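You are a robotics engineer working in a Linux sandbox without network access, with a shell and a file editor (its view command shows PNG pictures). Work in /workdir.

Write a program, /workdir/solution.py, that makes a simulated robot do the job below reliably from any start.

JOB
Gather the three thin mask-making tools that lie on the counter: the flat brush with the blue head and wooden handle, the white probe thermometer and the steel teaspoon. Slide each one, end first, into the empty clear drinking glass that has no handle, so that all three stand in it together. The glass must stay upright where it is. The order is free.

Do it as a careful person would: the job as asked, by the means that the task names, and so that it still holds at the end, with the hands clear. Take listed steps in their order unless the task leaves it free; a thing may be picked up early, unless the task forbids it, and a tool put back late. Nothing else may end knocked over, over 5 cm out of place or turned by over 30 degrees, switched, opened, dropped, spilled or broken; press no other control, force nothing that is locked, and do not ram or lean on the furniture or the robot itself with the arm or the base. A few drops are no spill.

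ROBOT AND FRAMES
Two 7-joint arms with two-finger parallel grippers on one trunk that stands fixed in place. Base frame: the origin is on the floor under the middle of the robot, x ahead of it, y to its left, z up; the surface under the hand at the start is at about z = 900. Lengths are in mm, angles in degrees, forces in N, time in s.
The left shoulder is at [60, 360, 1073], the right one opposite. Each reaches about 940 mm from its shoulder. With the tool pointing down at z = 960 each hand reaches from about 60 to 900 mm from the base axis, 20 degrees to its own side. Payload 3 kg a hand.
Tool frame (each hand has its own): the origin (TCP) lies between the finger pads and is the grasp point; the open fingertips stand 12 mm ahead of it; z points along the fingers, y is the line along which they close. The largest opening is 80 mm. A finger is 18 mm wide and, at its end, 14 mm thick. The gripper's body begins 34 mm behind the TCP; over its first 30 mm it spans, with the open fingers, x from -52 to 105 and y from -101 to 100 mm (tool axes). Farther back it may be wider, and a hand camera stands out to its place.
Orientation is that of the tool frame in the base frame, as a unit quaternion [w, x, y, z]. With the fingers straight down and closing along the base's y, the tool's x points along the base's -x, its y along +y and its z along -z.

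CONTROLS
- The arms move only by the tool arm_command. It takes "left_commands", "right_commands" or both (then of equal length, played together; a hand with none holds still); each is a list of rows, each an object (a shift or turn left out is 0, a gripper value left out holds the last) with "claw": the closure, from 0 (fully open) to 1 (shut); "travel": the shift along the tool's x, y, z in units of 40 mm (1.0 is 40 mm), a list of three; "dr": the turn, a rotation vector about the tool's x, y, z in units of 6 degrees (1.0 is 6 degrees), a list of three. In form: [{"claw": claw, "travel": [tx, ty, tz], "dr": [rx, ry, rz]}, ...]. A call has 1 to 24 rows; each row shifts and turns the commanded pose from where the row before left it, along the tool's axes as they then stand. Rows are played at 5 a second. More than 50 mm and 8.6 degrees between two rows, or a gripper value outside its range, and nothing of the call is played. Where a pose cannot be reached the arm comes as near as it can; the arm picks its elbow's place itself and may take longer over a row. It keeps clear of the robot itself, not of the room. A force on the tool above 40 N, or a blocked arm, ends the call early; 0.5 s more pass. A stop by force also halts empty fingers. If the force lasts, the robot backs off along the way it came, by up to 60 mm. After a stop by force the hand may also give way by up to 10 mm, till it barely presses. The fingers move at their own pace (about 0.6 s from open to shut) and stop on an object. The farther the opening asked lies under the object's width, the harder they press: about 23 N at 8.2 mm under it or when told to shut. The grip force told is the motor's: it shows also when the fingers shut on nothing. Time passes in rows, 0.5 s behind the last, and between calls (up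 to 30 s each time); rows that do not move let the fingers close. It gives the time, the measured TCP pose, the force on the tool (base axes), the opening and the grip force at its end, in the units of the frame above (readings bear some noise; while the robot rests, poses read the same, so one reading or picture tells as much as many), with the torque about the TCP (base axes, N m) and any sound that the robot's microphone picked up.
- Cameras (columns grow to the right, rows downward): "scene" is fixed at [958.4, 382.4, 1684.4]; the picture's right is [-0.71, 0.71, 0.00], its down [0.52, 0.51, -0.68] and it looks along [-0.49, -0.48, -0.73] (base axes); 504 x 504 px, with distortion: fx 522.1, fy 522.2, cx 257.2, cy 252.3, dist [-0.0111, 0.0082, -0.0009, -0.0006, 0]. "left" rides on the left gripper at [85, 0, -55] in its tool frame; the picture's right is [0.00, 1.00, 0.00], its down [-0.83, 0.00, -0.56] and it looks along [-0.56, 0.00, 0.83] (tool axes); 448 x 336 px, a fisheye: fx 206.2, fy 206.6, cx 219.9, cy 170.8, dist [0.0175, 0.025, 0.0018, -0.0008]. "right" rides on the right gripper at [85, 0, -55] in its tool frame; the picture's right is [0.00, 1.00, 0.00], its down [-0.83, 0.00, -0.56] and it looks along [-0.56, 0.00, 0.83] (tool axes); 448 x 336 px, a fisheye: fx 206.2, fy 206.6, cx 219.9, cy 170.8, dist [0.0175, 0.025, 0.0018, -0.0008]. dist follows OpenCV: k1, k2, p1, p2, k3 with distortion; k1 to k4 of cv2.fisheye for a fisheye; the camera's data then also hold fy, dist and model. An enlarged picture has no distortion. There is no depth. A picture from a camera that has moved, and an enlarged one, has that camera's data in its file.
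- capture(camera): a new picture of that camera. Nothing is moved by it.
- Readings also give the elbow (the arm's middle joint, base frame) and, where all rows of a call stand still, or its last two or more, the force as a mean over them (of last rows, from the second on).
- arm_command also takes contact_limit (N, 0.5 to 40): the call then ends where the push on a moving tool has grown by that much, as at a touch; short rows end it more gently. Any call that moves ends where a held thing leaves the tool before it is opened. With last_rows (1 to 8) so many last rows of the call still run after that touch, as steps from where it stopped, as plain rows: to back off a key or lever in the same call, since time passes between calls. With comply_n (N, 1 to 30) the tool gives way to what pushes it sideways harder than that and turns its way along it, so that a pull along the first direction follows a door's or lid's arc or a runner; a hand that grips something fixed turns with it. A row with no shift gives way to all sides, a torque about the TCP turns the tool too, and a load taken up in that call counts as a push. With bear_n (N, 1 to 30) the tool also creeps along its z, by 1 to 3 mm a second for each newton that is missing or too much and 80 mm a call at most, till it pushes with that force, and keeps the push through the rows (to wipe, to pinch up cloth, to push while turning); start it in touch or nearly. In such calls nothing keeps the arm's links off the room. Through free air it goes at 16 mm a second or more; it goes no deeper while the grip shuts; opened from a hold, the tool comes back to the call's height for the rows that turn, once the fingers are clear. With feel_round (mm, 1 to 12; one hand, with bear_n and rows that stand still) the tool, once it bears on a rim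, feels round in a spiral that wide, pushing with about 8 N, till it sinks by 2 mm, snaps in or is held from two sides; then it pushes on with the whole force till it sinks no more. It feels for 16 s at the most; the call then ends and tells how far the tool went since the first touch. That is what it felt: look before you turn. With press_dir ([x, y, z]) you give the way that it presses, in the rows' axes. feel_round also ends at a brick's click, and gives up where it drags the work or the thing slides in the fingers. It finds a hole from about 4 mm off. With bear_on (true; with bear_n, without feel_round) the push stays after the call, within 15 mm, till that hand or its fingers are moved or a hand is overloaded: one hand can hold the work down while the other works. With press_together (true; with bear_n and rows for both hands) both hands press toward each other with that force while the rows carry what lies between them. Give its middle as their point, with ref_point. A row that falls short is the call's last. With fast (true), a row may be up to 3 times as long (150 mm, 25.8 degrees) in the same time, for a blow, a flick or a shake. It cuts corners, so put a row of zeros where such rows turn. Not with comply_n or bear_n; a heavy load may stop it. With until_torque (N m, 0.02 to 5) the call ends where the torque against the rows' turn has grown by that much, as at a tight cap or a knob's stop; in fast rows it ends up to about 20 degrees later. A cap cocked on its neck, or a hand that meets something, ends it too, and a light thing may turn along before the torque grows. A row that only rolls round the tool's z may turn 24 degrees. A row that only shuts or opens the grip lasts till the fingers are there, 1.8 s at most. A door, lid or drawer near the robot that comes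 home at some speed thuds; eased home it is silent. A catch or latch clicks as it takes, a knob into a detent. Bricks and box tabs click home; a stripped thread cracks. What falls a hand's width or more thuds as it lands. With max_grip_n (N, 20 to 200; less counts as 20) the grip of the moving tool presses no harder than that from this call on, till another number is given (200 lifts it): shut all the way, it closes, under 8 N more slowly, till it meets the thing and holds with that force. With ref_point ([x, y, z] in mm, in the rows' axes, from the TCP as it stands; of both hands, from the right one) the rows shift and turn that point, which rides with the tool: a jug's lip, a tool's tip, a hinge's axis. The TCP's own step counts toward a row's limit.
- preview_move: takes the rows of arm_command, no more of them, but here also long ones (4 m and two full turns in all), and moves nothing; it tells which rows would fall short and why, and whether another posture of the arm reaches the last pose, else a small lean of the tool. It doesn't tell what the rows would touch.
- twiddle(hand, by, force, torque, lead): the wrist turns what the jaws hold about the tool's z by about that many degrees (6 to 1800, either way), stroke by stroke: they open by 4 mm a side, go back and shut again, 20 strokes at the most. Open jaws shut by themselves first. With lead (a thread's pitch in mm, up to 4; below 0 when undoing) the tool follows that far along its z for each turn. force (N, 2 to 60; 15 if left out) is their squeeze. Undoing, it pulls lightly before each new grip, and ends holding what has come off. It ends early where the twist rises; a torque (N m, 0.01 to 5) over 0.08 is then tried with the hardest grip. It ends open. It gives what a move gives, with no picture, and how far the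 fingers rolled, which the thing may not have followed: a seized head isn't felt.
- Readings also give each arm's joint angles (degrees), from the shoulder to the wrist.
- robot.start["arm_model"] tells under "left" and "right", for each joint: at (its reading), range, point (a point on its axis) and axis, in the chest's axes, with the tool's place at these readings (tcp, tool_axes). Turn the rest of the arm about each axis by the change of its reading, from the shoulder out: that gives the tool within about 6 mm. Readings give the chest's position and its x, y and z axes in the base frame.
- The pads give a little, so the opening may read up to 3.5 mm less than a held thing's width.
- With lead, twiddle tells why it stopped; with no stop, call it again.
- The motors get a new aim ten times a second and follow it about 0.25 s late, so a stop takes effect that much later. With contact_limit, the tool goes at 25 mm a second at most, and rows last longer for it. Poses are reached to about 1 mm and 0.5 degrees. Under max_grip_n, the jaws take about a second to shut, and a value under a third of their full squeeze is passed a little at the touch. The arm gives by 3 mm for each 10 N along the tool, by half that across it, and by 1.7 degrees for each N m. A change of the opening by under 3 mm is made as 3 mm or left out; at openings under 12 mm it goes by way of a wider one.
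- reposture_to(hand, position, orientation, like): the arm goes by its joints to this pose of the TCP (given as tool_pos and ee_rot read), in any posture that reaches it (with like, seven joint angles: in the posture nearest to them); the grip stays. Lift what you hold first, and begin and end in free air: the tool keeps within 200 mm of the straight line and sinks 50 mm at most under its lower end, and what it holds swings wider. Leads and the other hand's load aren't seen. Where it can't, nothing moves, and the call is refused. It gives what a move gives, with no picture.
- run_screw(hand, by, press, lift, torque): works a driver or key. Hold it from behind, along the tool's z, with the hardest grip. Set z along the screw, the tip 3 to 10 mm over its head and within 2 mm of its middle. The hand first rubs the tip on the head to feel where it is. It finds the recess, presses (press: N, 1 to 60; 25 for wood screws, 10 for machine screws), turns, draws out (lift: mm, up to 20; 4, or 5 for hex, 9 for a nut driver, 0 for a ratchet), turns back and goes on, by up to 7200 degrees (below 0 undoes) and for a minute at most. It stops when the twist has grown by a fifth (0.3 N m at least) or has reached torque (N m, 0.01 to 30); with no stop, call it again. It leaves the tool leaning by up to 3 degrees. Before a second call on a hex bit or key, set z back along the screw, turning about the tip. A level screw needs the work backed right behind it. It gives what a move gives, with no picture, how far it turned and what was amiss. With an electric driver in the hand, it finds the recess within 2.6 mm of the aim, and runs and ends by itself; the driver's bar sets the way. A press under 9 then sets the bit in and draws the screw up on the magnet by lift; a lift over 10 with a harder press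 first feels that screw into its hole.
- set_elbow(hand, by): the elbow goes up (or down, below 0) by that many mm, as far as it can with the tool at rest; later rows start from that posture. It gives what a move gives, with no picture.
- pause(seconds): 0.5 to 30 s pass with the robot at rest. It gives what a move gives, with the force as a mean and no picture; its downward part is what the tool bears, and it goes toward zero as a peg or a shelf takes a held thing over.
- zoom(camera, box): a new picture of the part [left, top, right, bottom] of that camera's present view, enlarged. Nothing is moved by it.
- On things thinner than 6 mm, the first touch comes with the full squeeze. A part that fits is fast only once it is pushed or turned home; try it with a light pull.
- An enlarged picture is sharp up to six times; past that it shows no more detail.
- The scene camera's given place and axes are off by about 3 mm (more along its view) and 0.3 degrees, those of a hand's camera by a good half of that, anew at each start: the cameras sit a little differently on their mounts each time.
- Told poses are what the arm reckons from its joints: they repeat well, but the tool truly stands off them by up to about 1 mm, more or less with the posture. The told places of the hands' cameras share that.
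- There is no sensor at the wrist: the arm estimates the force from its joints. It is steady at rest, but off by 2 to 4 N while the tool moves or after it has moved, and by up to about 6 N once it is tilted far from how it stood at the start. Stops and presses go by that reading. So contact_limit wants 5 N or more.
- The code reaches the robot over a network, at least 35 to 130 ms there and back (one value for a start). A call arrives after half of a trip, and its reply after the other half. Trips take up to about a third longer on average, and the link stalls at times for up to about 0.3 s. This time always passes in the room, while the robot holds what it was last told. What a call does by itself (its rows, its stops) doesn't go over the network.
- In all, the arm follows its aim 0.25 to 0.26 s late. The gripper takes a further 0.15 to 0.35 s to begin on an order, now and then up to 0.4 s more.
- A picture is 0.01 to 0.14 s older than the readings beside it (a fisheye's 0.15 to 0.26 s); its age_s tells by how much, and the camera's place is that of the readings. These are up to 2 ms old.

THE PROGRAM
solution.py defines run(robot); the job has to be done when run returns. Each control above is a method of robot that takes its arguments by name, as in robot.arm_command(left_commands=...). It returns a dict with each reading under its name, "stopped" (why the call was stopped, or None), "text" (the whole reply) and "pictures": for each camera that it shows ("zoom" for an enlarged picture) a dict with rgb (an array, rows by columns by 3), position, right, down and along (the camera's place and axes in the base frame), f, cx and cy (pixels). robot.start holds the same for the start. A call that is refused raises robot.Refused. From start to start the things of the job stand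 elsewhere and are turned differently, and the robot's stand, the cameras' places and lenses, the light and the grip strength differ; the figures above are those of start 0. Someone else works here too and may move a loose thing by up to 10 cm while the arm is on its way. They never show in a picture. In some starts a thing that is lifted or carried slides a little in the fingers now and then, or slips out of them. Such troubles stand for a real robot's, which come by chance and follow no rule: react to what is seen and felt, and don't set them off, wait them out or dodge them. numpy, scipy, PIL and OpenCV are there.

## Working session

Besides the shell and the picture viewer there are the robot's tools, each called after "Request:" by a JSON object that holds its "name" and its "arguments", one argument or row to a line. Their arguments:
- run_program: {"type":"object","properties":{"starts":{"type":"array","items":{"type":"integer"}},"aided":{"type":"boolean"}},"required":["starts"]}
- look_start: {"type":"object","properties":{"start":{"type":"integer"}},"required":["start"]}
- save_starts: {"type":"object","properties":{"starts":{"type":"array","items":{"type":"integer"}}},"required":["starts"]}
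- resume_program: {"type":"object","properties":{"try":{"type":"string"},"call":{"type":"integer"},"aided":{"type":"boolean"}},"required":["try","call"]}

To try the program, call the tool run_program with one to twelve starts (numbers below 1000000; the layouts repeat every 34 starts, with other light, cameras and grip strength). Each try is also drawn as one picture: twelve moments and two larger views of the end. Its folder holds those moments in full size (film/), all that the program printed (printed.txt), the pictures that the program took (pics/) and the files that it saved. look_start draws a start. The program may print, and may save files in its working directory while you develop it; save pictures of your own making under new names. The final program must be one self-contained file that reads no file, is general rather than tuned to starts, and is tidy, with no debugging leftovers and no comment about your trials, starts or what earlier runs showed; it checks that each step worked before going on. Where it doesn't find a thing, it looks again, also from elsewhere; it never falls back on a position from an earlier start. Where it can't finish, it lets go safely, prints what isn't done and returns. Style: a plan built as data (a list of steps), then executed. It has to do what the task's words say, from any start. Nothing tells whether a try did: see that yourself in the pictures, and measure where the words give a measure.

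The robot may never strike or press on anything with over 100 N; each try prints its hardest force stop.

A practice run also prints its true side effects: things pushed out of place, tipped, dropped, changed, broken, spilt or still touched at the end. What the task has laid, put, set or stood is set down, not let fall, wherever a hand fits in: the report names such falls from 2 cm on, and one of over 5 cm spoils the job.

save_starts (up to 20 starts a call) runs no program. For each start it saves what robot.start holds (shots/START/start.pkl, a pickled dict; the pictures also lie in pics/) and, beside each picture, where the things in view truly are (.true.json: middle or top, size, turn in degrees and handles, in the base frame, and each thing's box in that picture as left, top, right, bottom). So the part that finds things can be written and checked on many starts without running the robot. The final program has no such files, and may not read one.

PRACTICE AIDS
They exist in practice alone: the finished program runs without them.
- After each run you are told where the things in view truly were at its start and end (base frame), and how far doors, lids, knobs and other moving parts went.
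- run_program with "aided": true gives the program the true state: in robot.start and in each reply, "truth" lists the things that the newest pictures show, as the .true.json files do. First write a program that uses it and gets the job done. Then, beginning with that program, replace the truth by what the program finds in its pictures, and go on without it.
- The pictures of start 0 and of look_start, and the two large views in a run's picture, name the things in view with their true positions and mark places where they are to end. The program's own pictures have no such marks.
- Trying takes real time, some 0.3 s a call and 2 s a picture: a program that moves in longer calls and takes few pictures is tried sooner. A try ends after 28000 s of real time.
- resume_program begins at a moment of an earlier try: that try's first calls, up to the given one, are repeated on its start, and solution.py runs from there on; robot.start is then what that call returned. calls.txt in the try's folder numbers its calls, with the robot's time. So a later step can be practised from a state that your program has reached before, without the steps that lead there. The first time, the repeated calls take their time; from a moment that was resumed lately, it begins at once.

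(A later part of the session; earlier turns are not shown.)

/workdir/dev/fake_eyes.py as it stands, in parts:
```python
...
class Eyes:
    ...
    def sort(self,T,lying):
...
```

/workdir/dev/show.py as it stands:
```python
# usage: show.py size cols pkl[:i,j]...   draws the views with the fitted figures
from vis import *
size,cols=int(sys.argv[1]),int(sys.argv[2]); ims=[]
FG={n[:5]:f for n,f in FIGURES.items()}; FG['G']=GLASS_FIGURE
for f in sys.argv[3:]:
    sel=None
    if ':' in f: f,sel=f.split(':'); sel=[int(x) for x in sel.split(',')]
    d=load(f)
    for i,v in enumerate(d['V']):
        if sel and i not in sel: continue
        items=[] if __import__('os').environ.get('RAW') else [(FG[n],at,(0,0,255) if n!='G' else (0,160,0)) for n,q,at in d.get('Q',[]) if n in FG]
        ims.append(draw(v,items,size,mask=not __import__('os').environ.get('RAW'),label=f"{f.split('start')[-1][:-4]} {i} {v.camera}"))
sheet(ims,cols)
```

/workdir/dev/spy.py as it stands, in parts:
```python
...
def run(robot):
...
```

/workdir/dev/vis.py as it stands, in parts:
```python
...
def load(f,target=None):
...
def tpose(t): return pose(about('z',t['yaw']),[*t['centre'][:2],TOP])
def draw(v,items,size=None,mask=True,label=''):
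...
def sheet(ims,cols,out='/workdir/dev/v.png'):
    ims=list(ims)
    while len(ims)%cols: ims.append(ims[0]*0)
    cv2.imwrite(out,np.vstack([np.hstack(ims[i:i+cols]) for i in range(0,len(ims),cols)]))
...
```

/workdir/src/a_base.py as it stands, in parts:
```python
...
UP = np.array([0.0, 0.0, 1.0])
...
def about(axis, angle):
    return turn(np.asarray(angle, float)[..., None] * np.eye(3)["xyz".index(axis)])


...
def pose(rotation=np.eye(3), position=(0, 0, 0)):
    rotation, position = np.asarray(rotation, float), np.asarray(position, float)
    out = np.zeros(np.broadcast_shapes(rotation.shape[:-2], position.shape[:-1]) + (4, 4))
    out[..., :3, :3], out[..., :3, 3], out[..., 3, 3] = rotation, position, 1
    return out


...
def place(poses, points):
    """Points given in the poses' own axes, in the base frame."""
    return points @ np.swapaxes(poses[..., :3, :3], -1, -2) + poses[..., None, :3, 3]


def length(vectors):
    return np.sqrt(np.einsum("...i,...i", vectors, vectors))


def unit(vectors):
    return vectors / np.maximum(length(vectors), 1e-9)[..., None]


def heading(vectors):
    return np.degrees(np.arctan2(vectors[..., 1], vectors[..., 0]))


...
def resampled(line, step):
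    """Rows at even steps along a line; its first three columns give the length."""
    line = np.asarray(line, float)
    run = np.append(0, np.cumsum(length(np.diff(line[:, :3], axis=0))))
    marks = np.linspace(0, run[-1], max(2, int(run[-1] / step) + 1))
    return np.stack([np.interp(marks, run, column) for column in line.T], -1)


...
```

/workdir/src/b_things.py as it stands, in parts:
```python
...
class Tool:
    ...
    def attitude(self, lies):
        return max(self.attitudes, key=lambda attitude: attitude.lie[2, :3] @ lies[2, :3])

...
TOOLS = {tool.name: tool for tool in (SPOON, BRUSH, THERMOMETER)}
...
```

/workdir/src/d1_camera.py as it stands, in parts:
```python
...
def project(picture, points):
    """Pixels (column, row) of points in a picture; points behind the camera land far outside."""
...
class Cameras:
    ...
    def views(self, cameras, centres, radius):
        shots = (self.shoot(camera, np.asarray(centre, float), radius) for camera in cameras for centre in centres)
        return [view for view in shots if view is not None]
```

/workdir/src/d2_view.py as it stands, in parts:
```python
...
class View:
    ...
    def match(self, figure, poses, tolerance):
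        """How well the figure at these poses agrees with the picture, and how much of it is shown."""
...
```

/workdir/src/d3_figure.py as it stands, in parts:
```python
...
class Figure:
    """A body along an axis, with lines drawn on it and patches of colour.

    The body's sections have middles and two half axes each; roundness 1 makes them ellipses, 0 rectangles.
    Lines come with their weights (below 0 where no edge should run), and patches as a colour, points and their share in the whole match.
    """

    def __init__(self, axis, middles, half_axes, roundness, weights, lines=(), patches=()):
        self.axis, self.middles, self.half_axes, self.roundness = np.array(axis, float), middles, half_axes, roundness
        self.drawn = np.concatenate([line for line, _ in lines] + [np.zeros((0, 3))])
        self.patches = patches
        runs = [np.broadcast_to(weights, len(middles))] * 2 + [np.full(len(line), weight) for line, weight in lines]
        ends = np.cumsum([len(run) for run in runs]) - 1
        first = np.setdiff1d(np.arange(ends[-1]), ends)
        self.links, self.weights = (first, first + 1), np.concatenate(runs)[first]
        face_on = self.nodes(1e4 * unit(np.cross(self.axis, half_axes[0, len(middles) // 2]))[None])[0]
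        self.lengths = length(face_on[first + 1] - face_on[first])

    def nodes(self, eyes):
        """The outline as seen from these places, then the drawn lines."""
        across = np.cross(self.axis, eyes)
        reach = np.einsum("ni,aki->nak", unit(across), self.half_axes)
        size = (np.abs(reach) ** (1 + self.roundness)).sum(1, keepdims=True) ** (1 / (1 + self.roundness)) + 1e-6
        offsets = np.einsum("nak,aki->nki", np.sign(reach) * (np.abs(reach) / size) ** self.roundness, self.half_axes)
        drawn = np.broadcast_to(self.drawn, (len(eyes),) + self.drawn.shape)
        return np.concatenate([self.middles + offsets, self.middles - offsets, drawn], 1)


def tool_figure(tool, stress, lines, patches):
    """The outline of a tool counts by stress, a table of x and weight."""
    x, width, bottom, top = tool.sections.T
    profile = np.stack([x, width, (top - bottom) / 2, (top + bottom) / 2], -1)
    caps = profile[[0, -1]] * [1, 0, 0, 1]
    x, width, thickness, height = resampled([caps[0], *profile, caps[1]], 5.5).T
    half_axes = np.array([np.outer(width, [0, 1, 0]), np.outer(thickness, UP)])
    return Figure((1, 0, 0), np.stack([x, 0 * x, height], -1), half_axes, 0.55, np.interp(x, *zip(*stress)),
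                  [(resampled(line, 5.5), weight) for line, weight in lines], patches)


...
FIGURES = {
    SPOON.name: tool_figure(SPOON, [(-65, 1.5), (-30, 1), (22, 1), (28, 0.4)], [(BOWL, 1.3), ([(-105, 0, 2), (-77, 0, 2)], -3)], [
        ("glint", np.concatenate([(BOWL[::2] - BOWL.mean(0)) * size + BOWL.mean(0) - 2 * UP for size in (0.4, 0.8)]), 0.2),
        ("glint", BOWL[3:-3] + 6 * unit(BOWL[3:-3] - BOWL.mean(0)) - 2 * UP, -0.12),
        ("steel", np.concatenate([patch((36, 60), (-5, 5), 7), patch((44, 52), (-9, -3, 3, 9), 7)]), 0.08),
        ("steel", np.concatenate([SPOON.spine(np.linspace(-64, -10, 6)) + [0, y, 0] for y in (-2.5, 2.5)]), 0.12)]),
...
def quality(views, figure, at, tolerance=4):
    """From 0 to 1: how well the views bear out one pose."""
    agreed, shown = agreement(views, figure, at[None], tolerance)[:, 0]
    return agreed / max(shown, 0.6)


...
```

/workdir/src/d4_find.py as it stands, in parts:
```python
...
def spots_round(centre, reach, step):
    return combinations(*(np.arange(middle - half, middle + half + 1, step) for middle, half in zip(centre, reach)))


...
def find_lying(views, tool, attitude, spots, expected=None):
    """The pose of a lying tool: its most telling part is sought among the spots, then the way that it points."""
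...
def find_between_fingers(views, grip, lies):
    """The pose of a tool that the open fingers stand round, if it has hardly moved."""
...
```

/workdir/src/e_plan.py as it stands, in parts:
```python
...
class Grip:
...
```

View /workdir/dev/v.png

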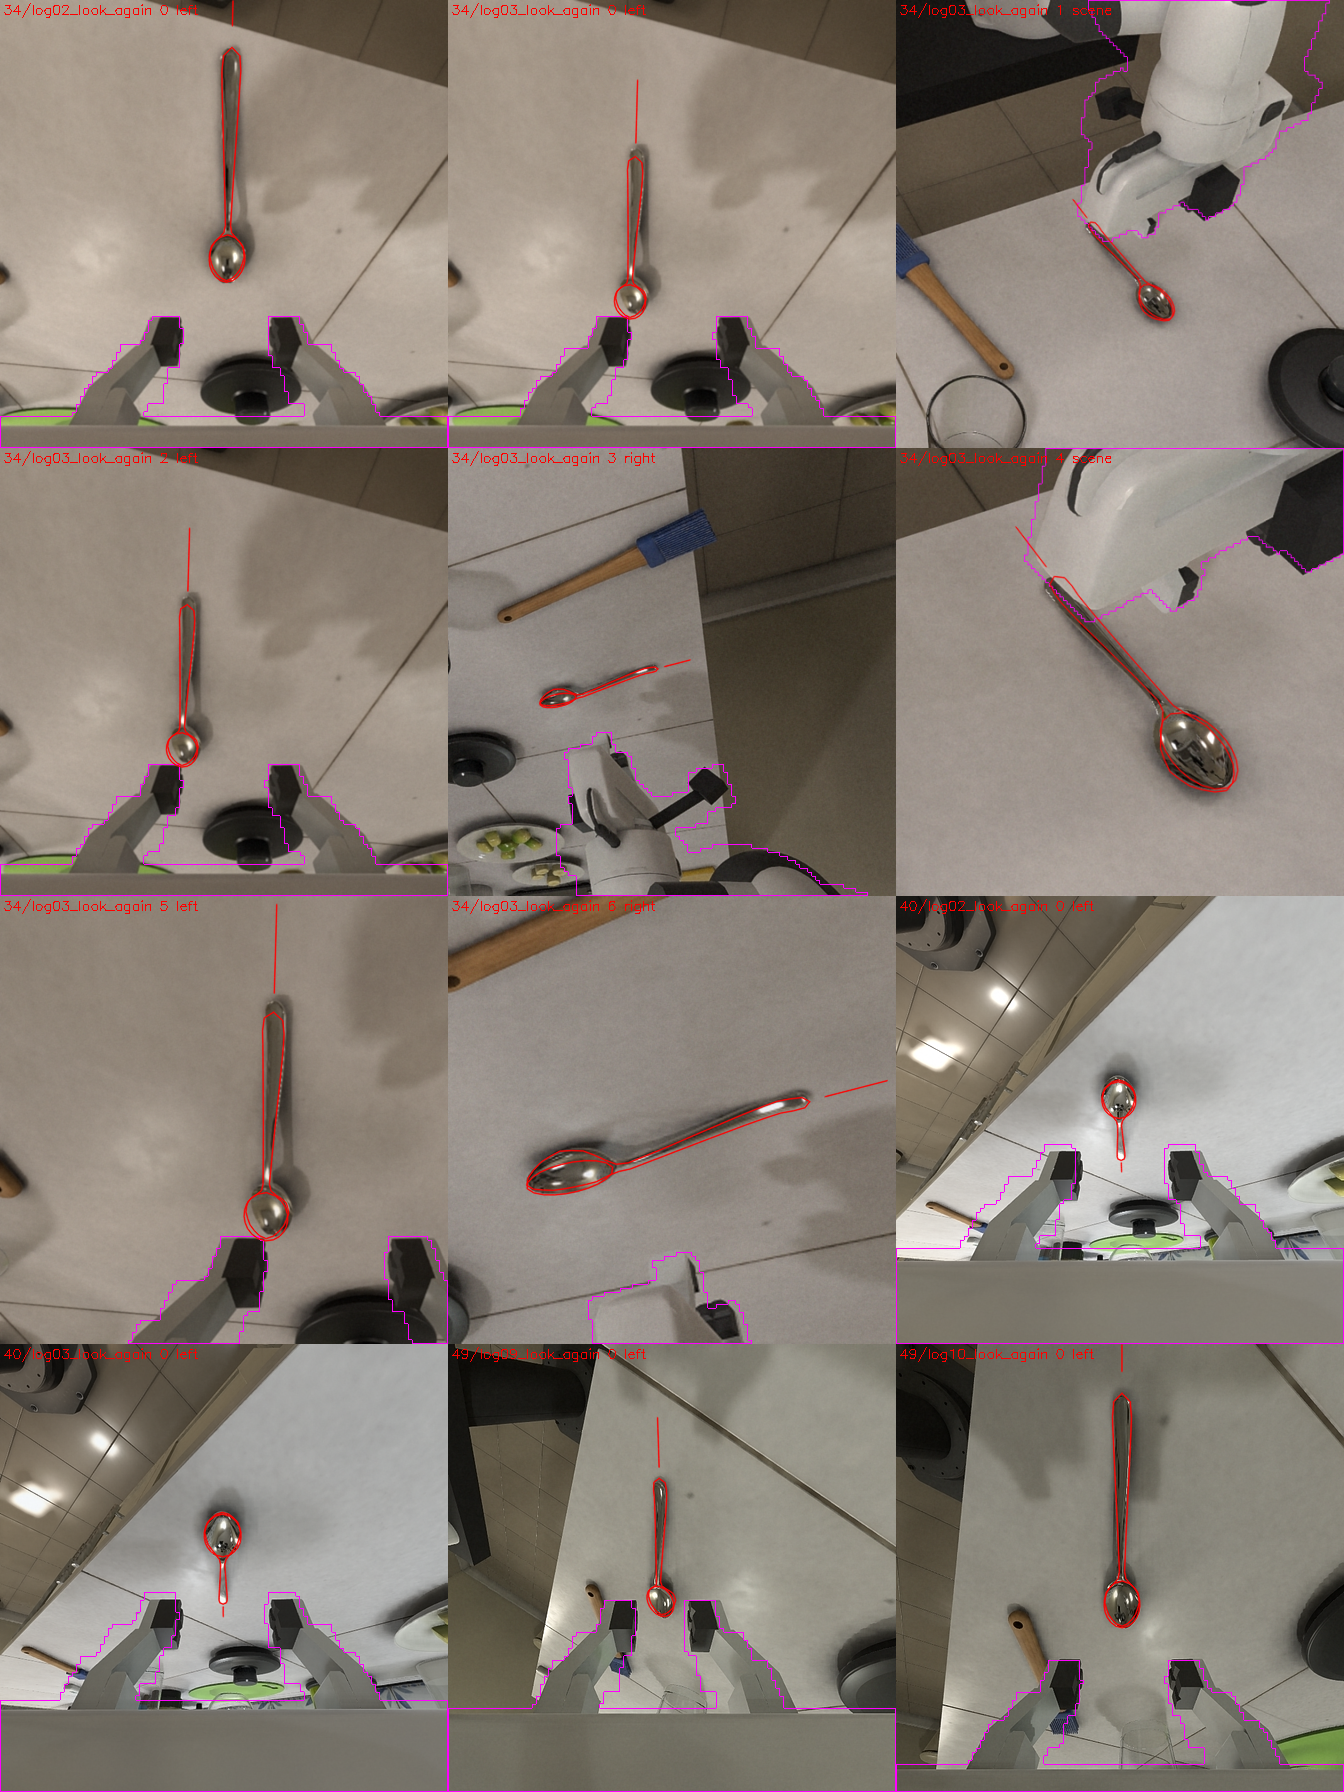

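Request:
{"name": "run_program", "arguments": {
  "starts": [43,44,45,46,51,52],
  "aided": true
}}

```text
start 43: the program ran to its end; ended at 267 s after 133 calls; force stops 0; side effects: none; picture: runs/019_start43/film.png
truly, at the start (base frame, mm): flat brush middle [568.0, -308.0, 906.0], turned 75.0 degrees; tumbler middle [647.0, -23.0, 946.0], turned 66.0 degrees; probe thermometer middle [741.0, -279.0, 907.0], turned 87.0 degrees; teaspoon middle [705.0, 340.0, 907.0], turned 33.0 degrees; blender lid middle [855.0, 200.0, 922.0], turned -90.0 degrees
truly, at the end (base frame, mm): flat brush middle [641.0, 10.0, 998.0], turned 88.0 degrees; tumbler middle [647.0, -23.0, 946.0], turned 66.0 degrees; probe thermometer middle [620.0, -36.0, 988.0], turned 19.0 degrees; teaspoon middle [660.0, -22.0, 969.0], turned -34.0 degrees
truly, parts that move: inner ring knob turns from 0 (shut) to 150 (open) degrees: 0 at the start, 0 to 0 on the way, 0 at the end; right cupboard door turns from 0 (shut) to 108 (open) degrees: 0 at the start, 0 to 0 on the way, 0 at the end; outer ring knob turns from 0 (shut) to 150 (open) degrees: 0 at the start, 0 to 0 on the way, 0 at the end

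start 44: the program ran to its end; ended at 276 s after 140 calls; force stops 0; side effects: none; picture: runs/019_start44/film.png
truly, at the start (base frame, mm): flat brush middle [653.0, -138.0, 906.0], turned 81.0 degrees; tumbler middle [878.0, -14.0, 946.0], turned 104.0 degrees; probe thermometer middle [861.0, -283.0, 907.0], turned -79.0 degrees; teaspoon middle [707.0, 258.0, 907.0], turned 3.0 degrees
truly, at the end (base frame, mm): flat brush middle [846.0, -5.0, 998.0], turned 162.0 degrees; tumbler middle [878.0, -14.0, 946.0], turned 104.0 degrees; probe thermometer middle [861.0, -7.0, 998.0], turned -39.0 degrees; teaspoon middle [880.0, 2.0, 970.0], turned 35.0 degrees
truly, parts that move: left cupboard door turns from 0 (shut) to 108 (open) degrees: 0 at the start, 0 to 0 on the way, 0 at the end; blender speed dial turns from 0 (shut) to 100 (open) degrees: 0 at the start, 0 to 0 on the way, 0 at the end; inner ring knob turns from 0 (shut) to 150 (open) degrees: 0 at the start, 0 to 0 on the way, 0 at the end; right cupboard door turns from 0 (shut) to 108 (open) degrees: 0 at the start, 0 to 0 on the way, 0 at the end

start 45: the program ran to its end; ended at 282 s after 138 calls; force stops 0; side effects: none; picture: runs/019_start45/film.png
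truly, at the start (base frame, mm): flat brush middle [574.0, -294.0, 906.0], turned -103.0 degrees; tumbler middle [581.0, -35.0, 946.0], turned 127.0 degrees; probe thermometer middle [777.0, -92.0, 907.0], turned 97.0 degrees; teaspoon middle [715.0, 217.0, 907.0], turned 52.0 degrees
truly, at the end (base frame, mm): flat brush middle [590.0, -2.0, 998.0], turned 61.0 degrees; tumbler middle [581.0, -35.0, 946.0], turned 127.0 degrees; probe thermometer middle [557.0, -13.0, 991.0], turned -56.0 degrees; teaspoon middle [590.0, -45.0, 969.0], turned -79.0 degrees
truly, parts that move: blender speed dial turns from 0 (shut) to 100 (open) degrees: 0 at the start, 0 to 0 on the way, 0 at the end; left cupboard door turns from 0 (shut) to 108 (open) degrees: 0 at the start, 0 to 0 on the way, 0 at the end; inner ring knob turns from 0 (shut) to 150 (open) degrees: 0 at the start, 0 to 0 on the way, 0 at the end

start 46: the program ran to its end; ended at 237 s after 120 calls; force stops 0; side effects: none; picture: runs/019_start46/film.png
truly, at the start (base frame, mm): flat brush middle [737.0, -301.0, 906.0], turned -64.0 degrees; tumbler middle [657.0, 221.0, 946.0], turned 118.0 degrees; probe thermometer middle [606.0, -353.0, 907.0], turned -62.0 degrees; teaspoon middle [764.0, 399.0, 907.0], turned -25.0 degrees; blender lid middle [855.0, 250.0, 922.0], turned -90.0 degrees
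truly, at the end (base frame, mm): flat brush middle [630.0, 242.0, 997.0], turned 130.0 degrees; tumbler middle [657.0, 221.0, 946.0], turned 118.0 degrees; probe thermometer middle [656.0, 190.0, 988.0], turned 79.0 degrees; teaspoon middle [666.0, 231.0, 969.0], turned 3.0 degrees
truly, parts that move: blender speed dial turns from 0 (shut) to 100 (open) degrees: 0 at the start, 0 to 0 on the way, 0 at the end; inner ring knob turns from 0 (shut) to 150 (open) degrees: 0 at the start, 0 to 0 on the way, 0 at the end; outer ring knob turns from 0 (shut) to 150 (open) degrees: 0 at the start, 0 to 0 on the way, 0 at the end

start 51: the program ran to its end; ended at 265 s after 122 calls; force stops 0; side effects: none; picture: runs/019_start51/film.png
truly, at the start (base frame, mm): flat brush middle [739.0, -167.0, 906.0], turned 152.0 degrees; tumbler middle [772.0, 55.0, 946.0], turned 85.0 degrees; probe thermometer middle [684.0, -408.0, 907.0], turned 138.0 degrees; teaspoon middle [642.0, 26.0, 907.0], turned -162.0 degrees
truly, at the end (base frame, mm): flat brush middle [785.0, 21.0, 1001.0], turned -88.0 degrees; tumbler middle [774.0, 51.0, 946.0], turned 87.0 degrees; probe thermometer middle [744.0, 59.0, 989.0], turned -31.0 degrees; teaspoon middle [767.0, 61.0, 969.0], turned 94.0 degrees
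truly, parts that move: right cupboard door turns from 0 (shut) to 108 (open) degrees: 0 at the start, 0 to 0 on the way, 0 at the end; blender speed dial turns from 0 (shut) to 100 (open) degrees: 0 at the start, 0 to 0 on the way, 0 at the end; inner ring knob turns from 0 (shut) to 150 (open) degrees: 0 at the start, 0 to 0 on the way, 0 at the end; outer ring knob turns from 0 (shut) to 150 (open) degrees: 0 at the start, 0 to 0 on the way, 0 at the end

start 52: the program ran to its end; ended at 679 s after 322 calls; force stops 0; side effects: none; picture: runs/019_start52/film.png
truly, at the start (base frame, mm): flat brush middle [793.0, -242.0, 906.0], turned 75.0 degrees; tumbler middle [679.0, 58.0, 946.0], turned 85.0 degrees; probe thermometer middle [605.0, -318.0, 907.0], turned 137.0 degrees; teaspoon middle [730.0, 409.0, 907.0], turned 90.0 degrees; blender lid middle [855.0, 300.0, 922.0], turned -90.0 degrees
truly, at the end (base frame, mm): flat brush middle [670.0, 91.0, 998.0], turned 90.0 degrees; tumbler middle [679.0, 58.0, 946.0], turned 85.0 degrees; probe thermometer middle [666.0, 76.0, 996.0], turned -31.0 degrees; teaspoon middle [688.0, 52.0, 969.0], turned -59.0 degrees
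truly, parts that move: blender speed dial turns from 0 (shut) to 100 (open) degrees: 0 at the start, 0 to 0 on the way, 0 at the end; inner ring knob turns from 0 (shut) to 150 (open) degrees: 0 at the start, 0 to 0 on the way, 0 at the end; outer ring knob turns from 0 (shut) to 150 (open) degrees: 0 at the start, 0 to 0 on the way, 0 at the end
```

```bash
cd /workdir; cat dev/rep.py; python3 dev/rep.py 019
```

```text
# compact report of a run: anomalies only
import sys,glob,re
for r in sorted(glob.glob(f'/workdir/runs/{sys.argv[1]}_start*'),key=lambda x:int(x.split('start')[1])):
    L=[l.rstrip() for l in open(r+'/printed.txt') if l.strip()]; s=int(r.split('start')[1]); print('==',s,f'(L{s%34})',len(L),'lines'); done=False
    for l in L:
        qs=re.findall(r'(teasp|flat |probe|G)(-?\d\.\d\d)(?:\((\d+)\))?',l); m=re.search(r'tiperr \[(.*?)\]',l)
        odd=not re.match(r'\s*\d+ \d\d+ ',l) or ' False' in l or ' X ' in l or done
        odd|=any(float(q)<{'teasp':0.33,'flat ':0.45,'probe':0.35,'G':0.4}[n] or (e and int(e)>9) for n,q,e in qs)
        odd|=bool(m) and max(abs(float(x)) for x in m.group(1).split())>(9 if 'glass_unmoved' in prev else 19)
        prev=l; done|=l.startswith('Done')
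        if odd:
            l=re.sub(r' cpu\d+|; the commanded pose.*|edge \d+ clutter \d+','',l)
            if 'STOP' in l: continue
            if 'survey' in l or 'inspect' in l: l=re.sub(r'[GK]0\.[4-9]\d(\(\d\))? ','',l)
            print('  ',l.strip()[:170].replace('all three tools stand in the glass.','').replace('stopped in row','row'))
== 43 (L9) 24 lines
   75 03 straddled False
   Done: 
== 44 (L10) 26 lines
   75 03 straddled False
   Done: 
== 45 (L11) 23 lines
   238 17 straddled True probe0.32(6)
   Done: 
== 46 (L12) 21 lines
   Done: 
== 51 (L17) 21 lines
   240 18 look_at_held True probe0.54(4) r x=-60 end=1 cam=1 slant=24 r w23 tipmoved 13 tiperr [-5.  4. 11.]
   Done: 
== 52 (L18) 62 lines
   4 00 survey True G0.77(10) flat 0.66(1) probe0.50(2) teasp0.45(1) glass(1) lying 3 standing 0
   Trouble: row 14 (left hand): the held thing left the tool
   156 08 straddled True teasp0.24(3)
   Trouble: row 6 (left hand): the held thing left the tool
   403 25 look_again  probe0.40(10)
   409 26 straddled False probe0.16(10)
   429 29 straddled False probe0.17(12)
   442 31 look_again  probe0.40(10)
   448 32 straddled True probe0.18(10)
   Trouble: row 5 (right hand): the held thing left the tool
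   514 36 look_again  probe0.36(12)
   531 38 straddled False
   534 39 look_again  probe0.36(10)
   546 40 look_again  probe0.36(10)
   551 41 straddled False
   564 43 look_again  probe0.37(10)
   570 44 straddled False
   Trouble: the fingers do not get round the probe thermometer
   Done: 
```

```bash
cd /workdir/dev; export OMP_NUM_THREADS=1; grep -v '^$' ../runs/019_start52/printed.txt | cut -c1-150 | sed -n 3,56p | grep -v "survey\|inspect"; R=../runs/019_start52; python3 show.py 400 4 $R/log25* $R/log26* $R/log29* $R/log32* $R/log36*:0 $R/log38* $R/log41* $R/log44* $R/log08* ../runs/019_start43/log03* ../runs/019_start44/log03* ../runs/019_start45/log17*
```

```text
   76 02 look_again  teasp0.47(2)  cpu1
   81 03 straddled True teasp0.48(3)  cpu1
   85 04 look_at_held True teasp0.50(1) l x=50 end=-1 cam=1 slant=1 ro w27 tipmoved 2 tiperr [ 1. -0. -0.] cpu2
   92   STOP stopped in row 14 (left hand): the held thing left the tool; the commanded pose is now the measured one
Trouble: stopped in row 14 (left hand): the held thing left the tool; the commanded pose is now the measured one
  151 07 look_again  teasp0.52(2)  cpu1
  156 08 straddled True teasp0.24(3)  cpu1
  160 09 look_at_held True teasp0.36(4) l x=-12 end=1 cam=-1 slant=12  w2 tipmoved 17 tiperr [5. 4. 8.] cpu2
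  193   STOP stopped in row 6 (left hand): the held thing left the tool; the commanded pose is now the measured one
Trouble: stopped in row 6 (left hand): the held thing left the tool; the commanded pose is now the measured one
  273 12 look_again  teasp0.53(2)  cpu1
  278 13 straddled True teasp0.43(4)  cpu1
  282 14 look_at_held True teasp0.48(1) l x=50 end=-1 cam=1 slant=0 ro w27 tipmoved 1 tiperr [ 1.  0. -0.] cpu3
  290 15 glass_unmoved True G0.76(1)  cpu1
  290 16 look_at_held True teasp0.41(1) l x=50 end=-1 cam=1 slant=1 ro w27 tipmoved 6 tiperr [ 1. -0.  3.] cpu3
  329 18 look_again  flat 0.71(1)  cpu1
  335 19 straddled True flat 0.62(4)  cpu1
  339 20 look_at_held True flat 0.66(3) r x=53 end=-1 cam=1 slant=3 ro w36 tipmoved 7 tiperr [-3.  1.  7.] cpu2
  349 21 glass_unmoved True G0.72(2)  cpu1
  349 22 look_at_held True flat 0.66(2) r x=53 end=-1 cam=1 slant=-1 r w36 tipmoved 9 tiperr [1. 1. 0.] cpu2
  391 24 look_again  probe0.36(9)  cpu1
  403 25 look_again  probe0.40(10)  cpu1
  409 26 straddled False probe0.16(10)  cpu1
  411 27 look_again  probe0.42(7)  cpu1
  423 28 look_again  probe0.41(7)  cpu1
  429 29 straddled False probe0.17(12)  cpu1
  432 30 look_again  probe0.40(9)  cpu1
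  442 31 look_again  probe0.40(10)  cpu1
  448 32 straddled True probe0.18(10)  cpu1
  451 33 look_at_held True probe0.37(3) r x=-60 end=1 cam=-1 slant=20  w23 tipmoved 10 tiperr [-1. -3. -0.] cpu2
  457   STOP stopped in row 5 (right hand): the held thing left the tool; the commanded pose is now the measured one
Trouble: stopped in row 5 (right hand): the held thing left the tool; the commanded pose is now the measured one
  514 36 look_again  probe0.36(12)  cpu1
  526 37 look_again  probe0.41(9)  cpu1
  531 38 straddled False   cpu1
  534 39 look_again  probe0.36(10)  cpu1
  546 40 look_again  probe0.36(10)  cpu1
  551 41 straddled False   cpu1
  554 42 look_again  probe0.39(8)  cpu1
  564 43 look_again  probe0.37(10)  cpu1
  570 44 straddled False   cpu1
  572 45 look_again  probe0.38(9)  cpu1
Trouble: the fingers do not get round the probe thermometer
  636 48 look_again  probe0.53(2)  cpu1Traceback (most recent call last):
  File "/workdir/dev/show.py", line 8, in <module>
    d=load(f)
  File "/workdir/dev/vis.py", line 5, in load
    d=pickle.load(open(f,'rb')); vs=[]
                  ~~~~^^^^^^^^
FileNotFoundError: [Errno 2] No such file or directory: '../runs/019_start52/log36*'
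```

View /workdir/dev/v.png

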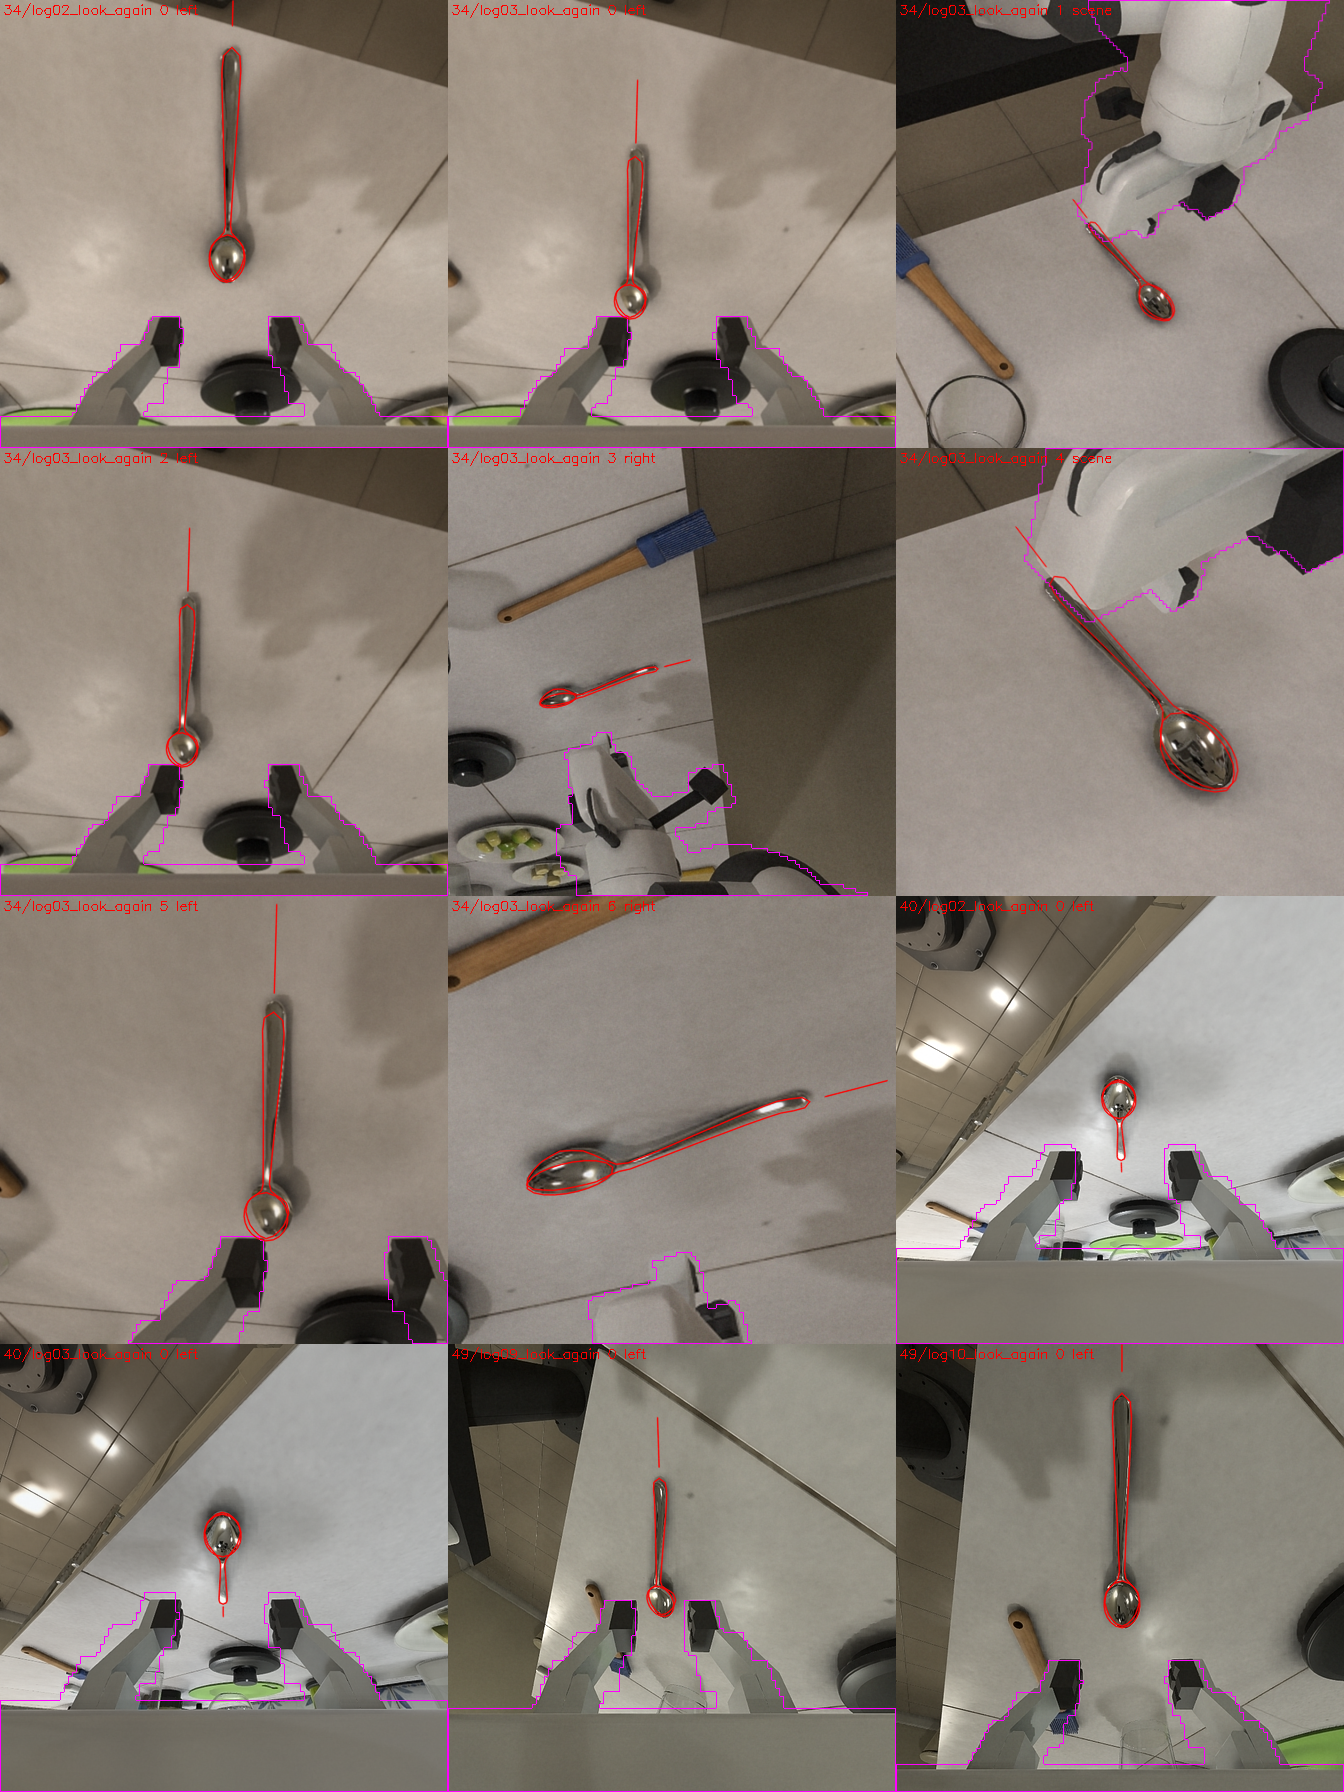

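```bash
cd /workdir/dev; export OMP_NUM_THREADS=1; R=../runs/019_start52; python3 show.py 330 4 $R/log25* $R/log26* $R/log29* $R/log32* $R/log39* $R/log38* $R/log41* $R/log44* $R/log08* ../runs/019_start43/log03* ../runs/019_start44/log03* ../runs/019_start45/log17*
```

```text
(no output)
```

View /workdir/dev/v.png

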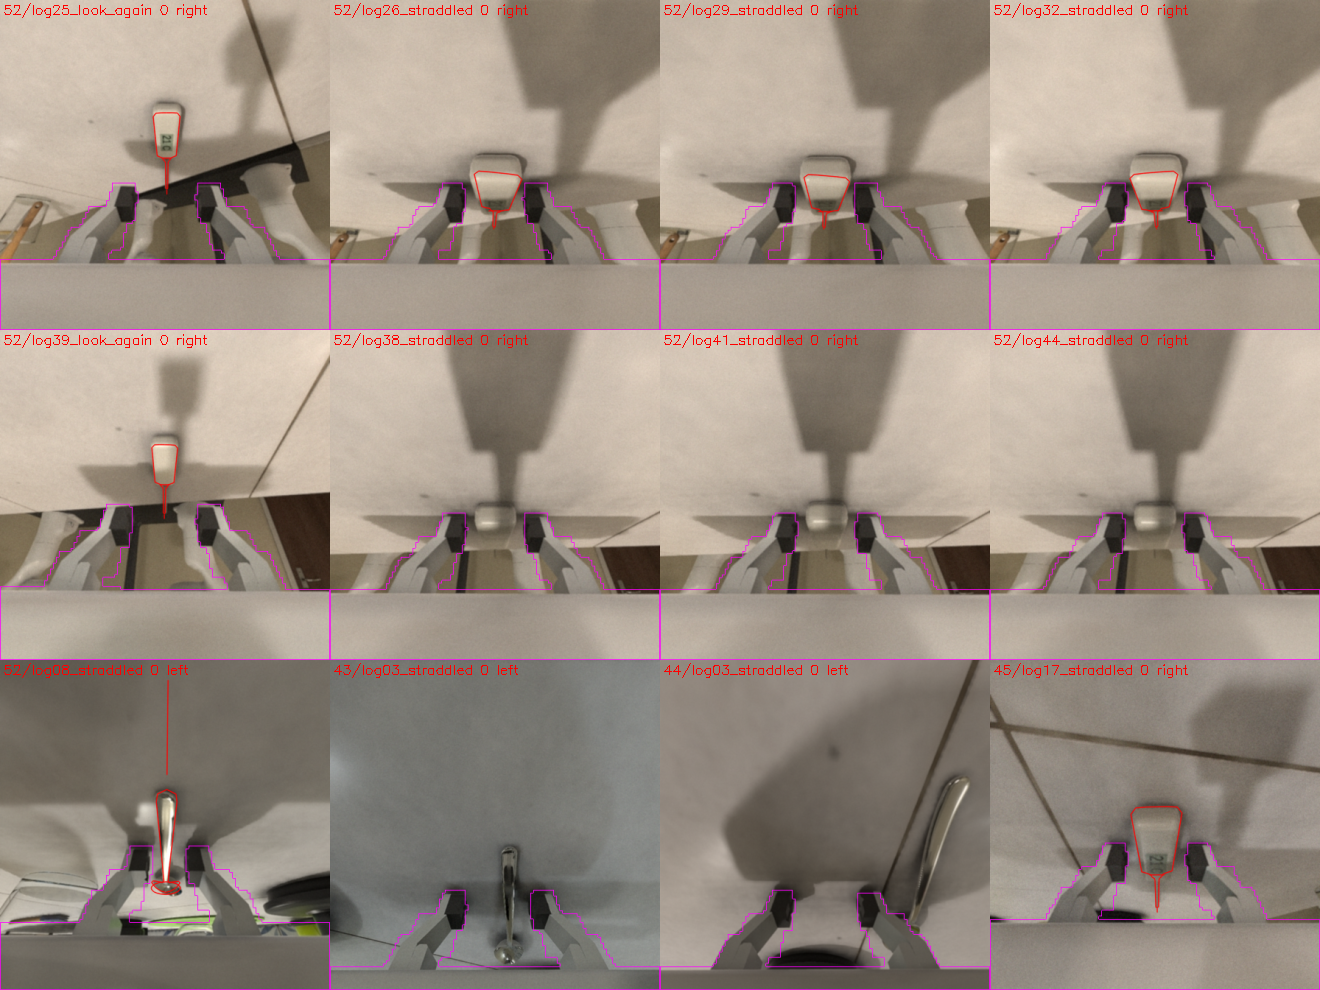

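```bash
cd /workdir/dev; cat > t24.py <<'E'
# regression of hand-camera fits
from vis import *
np.set_printoptions(precision=2,suppress=True,linewidth=200)
R={}
for f in sorted(glob.glob('/workdir/runs/01[5-9]_start*/log*_look_again.pkl')+glob.glob('/workdir/runs/01[5-9]_start*/log*_straddled.pkl')):
    d=pickle.load(open(f,'rb')); n=d['tool']; t=d['truth'].get(n); tool=TOOLS[n]
    if not t or len(d['views'])>1 or '016_start49/log3' in f or '016_start49/log4' in f: continue
    d=load(f); last=d['world']['lying'][n]; views=d['V']
    if length(last[:2,3]-t['centre'][:2])>14: continue
    if d['kind']=='look_again': P=find_lying(views,tool,tool.attitude(last),spots_round(last[:2,3],(190,190),4),last)
    else:
        side,x,end,hand=d['grip']; P=find_between_fingers(views,Grip(side,tool,tool.attitude(last),x,end,hand,0),last)
    c=place(P,np.array([[0,0,t['size'][2]/2]]))[0]; e=(c-t['centre']); ax=unit(P[:3,0]*[1,1,0])
    hand=d['hands'][views[0].camera]; cam=np.sign(hand[:3,0]@P[:3,0])
    R.setdefault((n[:5],int(cam),d['kind'][:5]),[]).append([e@ax,e@np.cross(UP,ax),(heading(P[:3,0])-t['yaw']+90)%180-90,quality(views,FIGURES[n],P)])
for k,v in sorted(R.items()):
    v=np.array(v); print(k,len(v),'mean',v.mean(0),'max',np.abs(v[:,:3]).max(0).round(1),'minq',np.sort(v[:,3])[:3])
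E
export OMP_NUM_THREADS=1 OPENBLAS_NUM_THREADS=1; python3 t24.py > old24.txt &
sleep 3; cd /workdir; cp -r src /tmp/src_before_caps; python3 - <<'E'
p='src/d3_figure.py'; s=open(p).read()
s=s.replace('''    The body's sections have middles and two half axes each; roundness 1 makes them ellipses, 0 rectangles.
    Lines come with their weights (below 0 where no edge should run), and patches as a colour, points and their share in the whole match.
    """

    def __init__(self, axis, middles, half_axes, roundness, weights, lines=(), patches=()):
        self.axis, self.middles, self.half_axes, self.roundness = np.array(axis, float), middles, half_axes, roundness
''','''    The body's sections have middles and two half axes each; roundness 1 makes them ellipses, 0 rectangles.
    Wraps tell how far round each section the outline has gone on, so that it closes over the ends.
    Lines come with their weights, below 0 where no edge should run.
    Patches come as a colour, points and their share in the whole match.
    """

    def __init__(self, axis, middles, half_axes, roundness, weights, lines=(), patches=(), wraps=0):
        self.axis, self.middles, self.half_axes = np.array(axis, float), middles, half_axes
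        self.roundness, self.wraps = roundness, np.radians(wraps)
''')
s=s.replace('''    def nodes(self, eyes):
        """The outline as seen from these places, then the drawn lines."""
        across = np.cross(self.axis, eyes)
        reach = np.einsum("ni,aki->nak", unit(across), self.half_axes)
        size = (np.abs(reach) ** (1 + self.roundness)).sum(1, keepdims=True) ** (1 / (1 + self.roundness)) + 1e-6
        offsets = np.einsum("nak,aki->nki", np.sign(reach) * (np.abs(reach) / size) ** self.roundness, self.half_axes)
        drawn = np.broadcast_to(self.drawn, (len(eyes),) + self.drawn.shape)
        return np.concatenate([self.middles + offsets, self.middles - offsets, drawn], 1)
''','''    def rim(self, angles):
        """The point on each section that faces the way of its angle."""
        facing = np.array([np.cos(angles), np.sin(angles)], np.float32)
        size = (np.abs(facing) ** (1 + self.roundness)).sum(0) ** (1 / (1 + self.roundness))
        first, second = np.sign(facing) * (np.abs(facing) / size) ** self.roundness
        return self.middles + first[..., None] * self.half_axes[0] + second[..., None] * self.half_axes[1]

    def nodes(self, eyes):
        """The outline as seen from these places, then the drawn lines."""
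        first, second = np.cross(self.axis, eyes) @ np.swapaxes(self.half_axes, 1, 2)
        angles = np.arctan2(second, first).astype(np.float32)
        wraps = np.where((eyes @ self.axis)[:, None] > self.middles @ self.axis, self.wraps, -self.wraps).astype(np.float32)
        drawn = np.broadcast_to(self.drawn, (len(eyes),) + self.drawn.shape)
        return np.concatenate([self.rim(angles + wraps), self.rim(angles + np.pi - wraps), drawn], 1)
''')
s=s.replace('''    profile = np.stack([x, width, (top - bottom) / 2, (top + bottom) / 2], -1)
    caps = profile[[0, -1]] * [1, 0, 0, 1]
    x, width, thickness, height = resampled([caps[0], *profile, caps[1]], 5.5).T
''','''    profile = resampled(np.stack([x, width, (top - bottom) / 2, (top + bottom) / 2], -1), 5.5)
    x, width, thickness, height = np.pad(profile, ((3, 3), (0, 0)), "edge").T
''')
s=s.replace('''                  [(resampled(line, 5.5), weight) for line, weight in lines], patches)''','''                  [(resampled(line, 5.5), weight) for line, weight in lines], patches,
                  [-90, -70, -45, *np.zeros(len(profile)), 45, 70, 90])''')
open(p,'w').write(s)
E
cd dev; python3 t24.py > new24.txt; wait; cat old24.txt; echo; cat new24.txt
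```

```text
('flat ', -1, 'look_') 14 mean [-0.96 -0.19 -0.08  0.74] max [4.2 1.5 0.6] minq [0.69 0.71 0.72]
('flat ', -1, 'strad') 14 mean [ 0.97  0.15 -0.23  0.7 ] max [4.2 3.2 0.9] minq [0.62 0.65 0.66]
('flat ', 1, 'look_') 8 mean [-2.89 -0.14  0.29  0.72] max [4.4 2.  0.9] minq [0.7  0.7  0.71]
('flat ', 1, 'strad') 8 mean [-4.41 -0.12  0.17  0.62] max [6.9 2.4 0.9] minq [0.48 0.61 0.62]
('probe', -1, 'look_') 21 mean [ 8.24 -0.24  0.28  0.41] max [11.5  2.5  1. ] minq [0.33 0.36 0.36]
('probe', -1, 'strad') 11 mean [14.1  -0.2   0.28  0.23] max [35.5  0.9  1.3] minq [0.16 0.17 0.18]
('probe', 1, 'look_') 16 mean [-0.72  0.17 -0.11  0.6 ] max [4.5 1.8 1.4] minq [0.53 0.54 0.55]
('probe', 1, 'strad') 15 mean [-1.18 -0.09 -0.09  0.57] max [5.  1.5 0.8] minq [0.48 0.5  0.52]
('teasp', -1, 'look_') 27 mean [-1.61 -0.17 -0.43  0.5 ] max [7.3 3.2 2.2] minq [0.44 0.45 0.47]
('teasp', -1, 'strad') 23 mean [-1.97 -0.15 -0.19  0.42] max [9.6 3.3 1.7] minq [0.24 0.33 0.37]
('teasp', 1, 'look_') 3 mean [-2.28 -1.96  0.72  0.46] max [7.4 2.8 1.2] minq [0.45 0.46 0.46]
('teasp', 1, 'strad') 2 mean [-2.02 -2.26  0.32  0.37] max [2.1 3.  0.8] minq [0.36 0.37]

('flat ', -1, 'look_') 14 mean [-1.08 -0.17 -0.12  0.75] max [5.5 1.6 0.5] minq [0.7  0.71 0.72]
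('flat ', -1, 'strad') 14 mean [ 0.83  0.15 -0.29  0.71] max [5.2 3.  1. ] minq [0.62 0.66 0.67]
('flat ', 1, 'look_') 8 mean [-2.8  -0.22  0.24  0.71] max [3.9 2.1 0.7] minq [0.7 0.7 0.7]
('flat ', 1, 'strad') 8 mean [-3.88 -0.18  0.26  0.61] max [6.9 2.4 1.4] minq [0.47 0.59 0.62]
('probe', -1, 'look_') 21 mean [ 7.72 -0.19  0.35  0.39] max [12.1  2.6  1.4] minq [0.31 0.32 0.33]
('probe', -1, 'strad') 11 mean [ 5.93 -0.12  0.23  0.2 ] max [13.   1.1  1.3] minq [0.13 0.15 0.15]
('probe', 1, 'look_') 16 mean [-0.75  0.13 -0.12  0.6 ] max [4.5 1.7 1.3] minq [0.53 0.55 0.56]
('probe', 1, 'strad') 15 mean [-1.58 -0.08 -0.12  0.58] max [5.  1.4 1. ] minq [0.49 0.51 0.55]
('teasp', -1, 'look_') 27 mean [-1.96 -0.16 -0.45  0.5 ] max [8.2 3.5 2. ] minq [0.44 0.46 0.46]
('teasp', -1, 'strad') 23 mean [-1.73 -0.31 -0.29  0.41] max [8.7 3.3 2.4] minq [0.25 0.28 0.36]
('teasp', 1, 'look_') 3 mean [-2.   -1.87  0.54  0.44] max [6.7 2.9 0.7] minq [0.43 0.44 0.45]
('teasp', 1, 'strad') 2 mean [-0.62 -2.37  0.13  0.36] max [2.3 2.9 0.7] minq [0.36 0.36]
```

```bash
cd /workdir/dev; cat > t25.py <<'E'
from vis import *
ims=[]
for f in ['019_start52/log25_look_again','019_start52/log26_straddled','018_start49/log15_look_again','018_start49/log16_straddled']:
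    d=load('/workdir/runs/'+f+'.pkl'); v=d['V'][0]; n=d['tool']; t=d['truth'][n]; P=tpose(t)
    if P[:3,0]@d['world']['lying'][n][:3,0]<0: P=P@pose(about('z',180))
    c=project(v.picture,place(P,np.array([[-50,0,7.]])))[0].astype(int); h=70
    raw=draw(v,[],mask=False); im=draw(v,[(FIGURES[n],P,(0,0,255))],mask=False)
    e=np.zeros(raw.shape,np.uint8)
    for l,col in zip(v.edge_gaps,((0,120,0),(0,200,200),(255,255,255))): e[(np.array(l)==0).any(0)]=col
    ims+=[cv2.resize(x[c[1]-h:c[1]+h,c[0]-h:c[0]+h],(330,330),interpolation=cv2.INTER_CUBIC) for x in (raw,im,e)]
    print(raw.shape,v.scale,quality([v],FIGURES[n],P))
ims=[ims[j*3+i] for i in range(3) for j in range(4)]
sheet(ims,4)
E
python3 t25.py
```

```text
(448, 448, 3) 0.9403724126385794 0.2580403554681008
(448, 448, 3) 1.1902116926799895 0.1431539242214651
(448, 448, 3) 0.9353375563771044 0.3214552362080194
(448, 448, 3) 1.17929432494739 0.193493511711977
```

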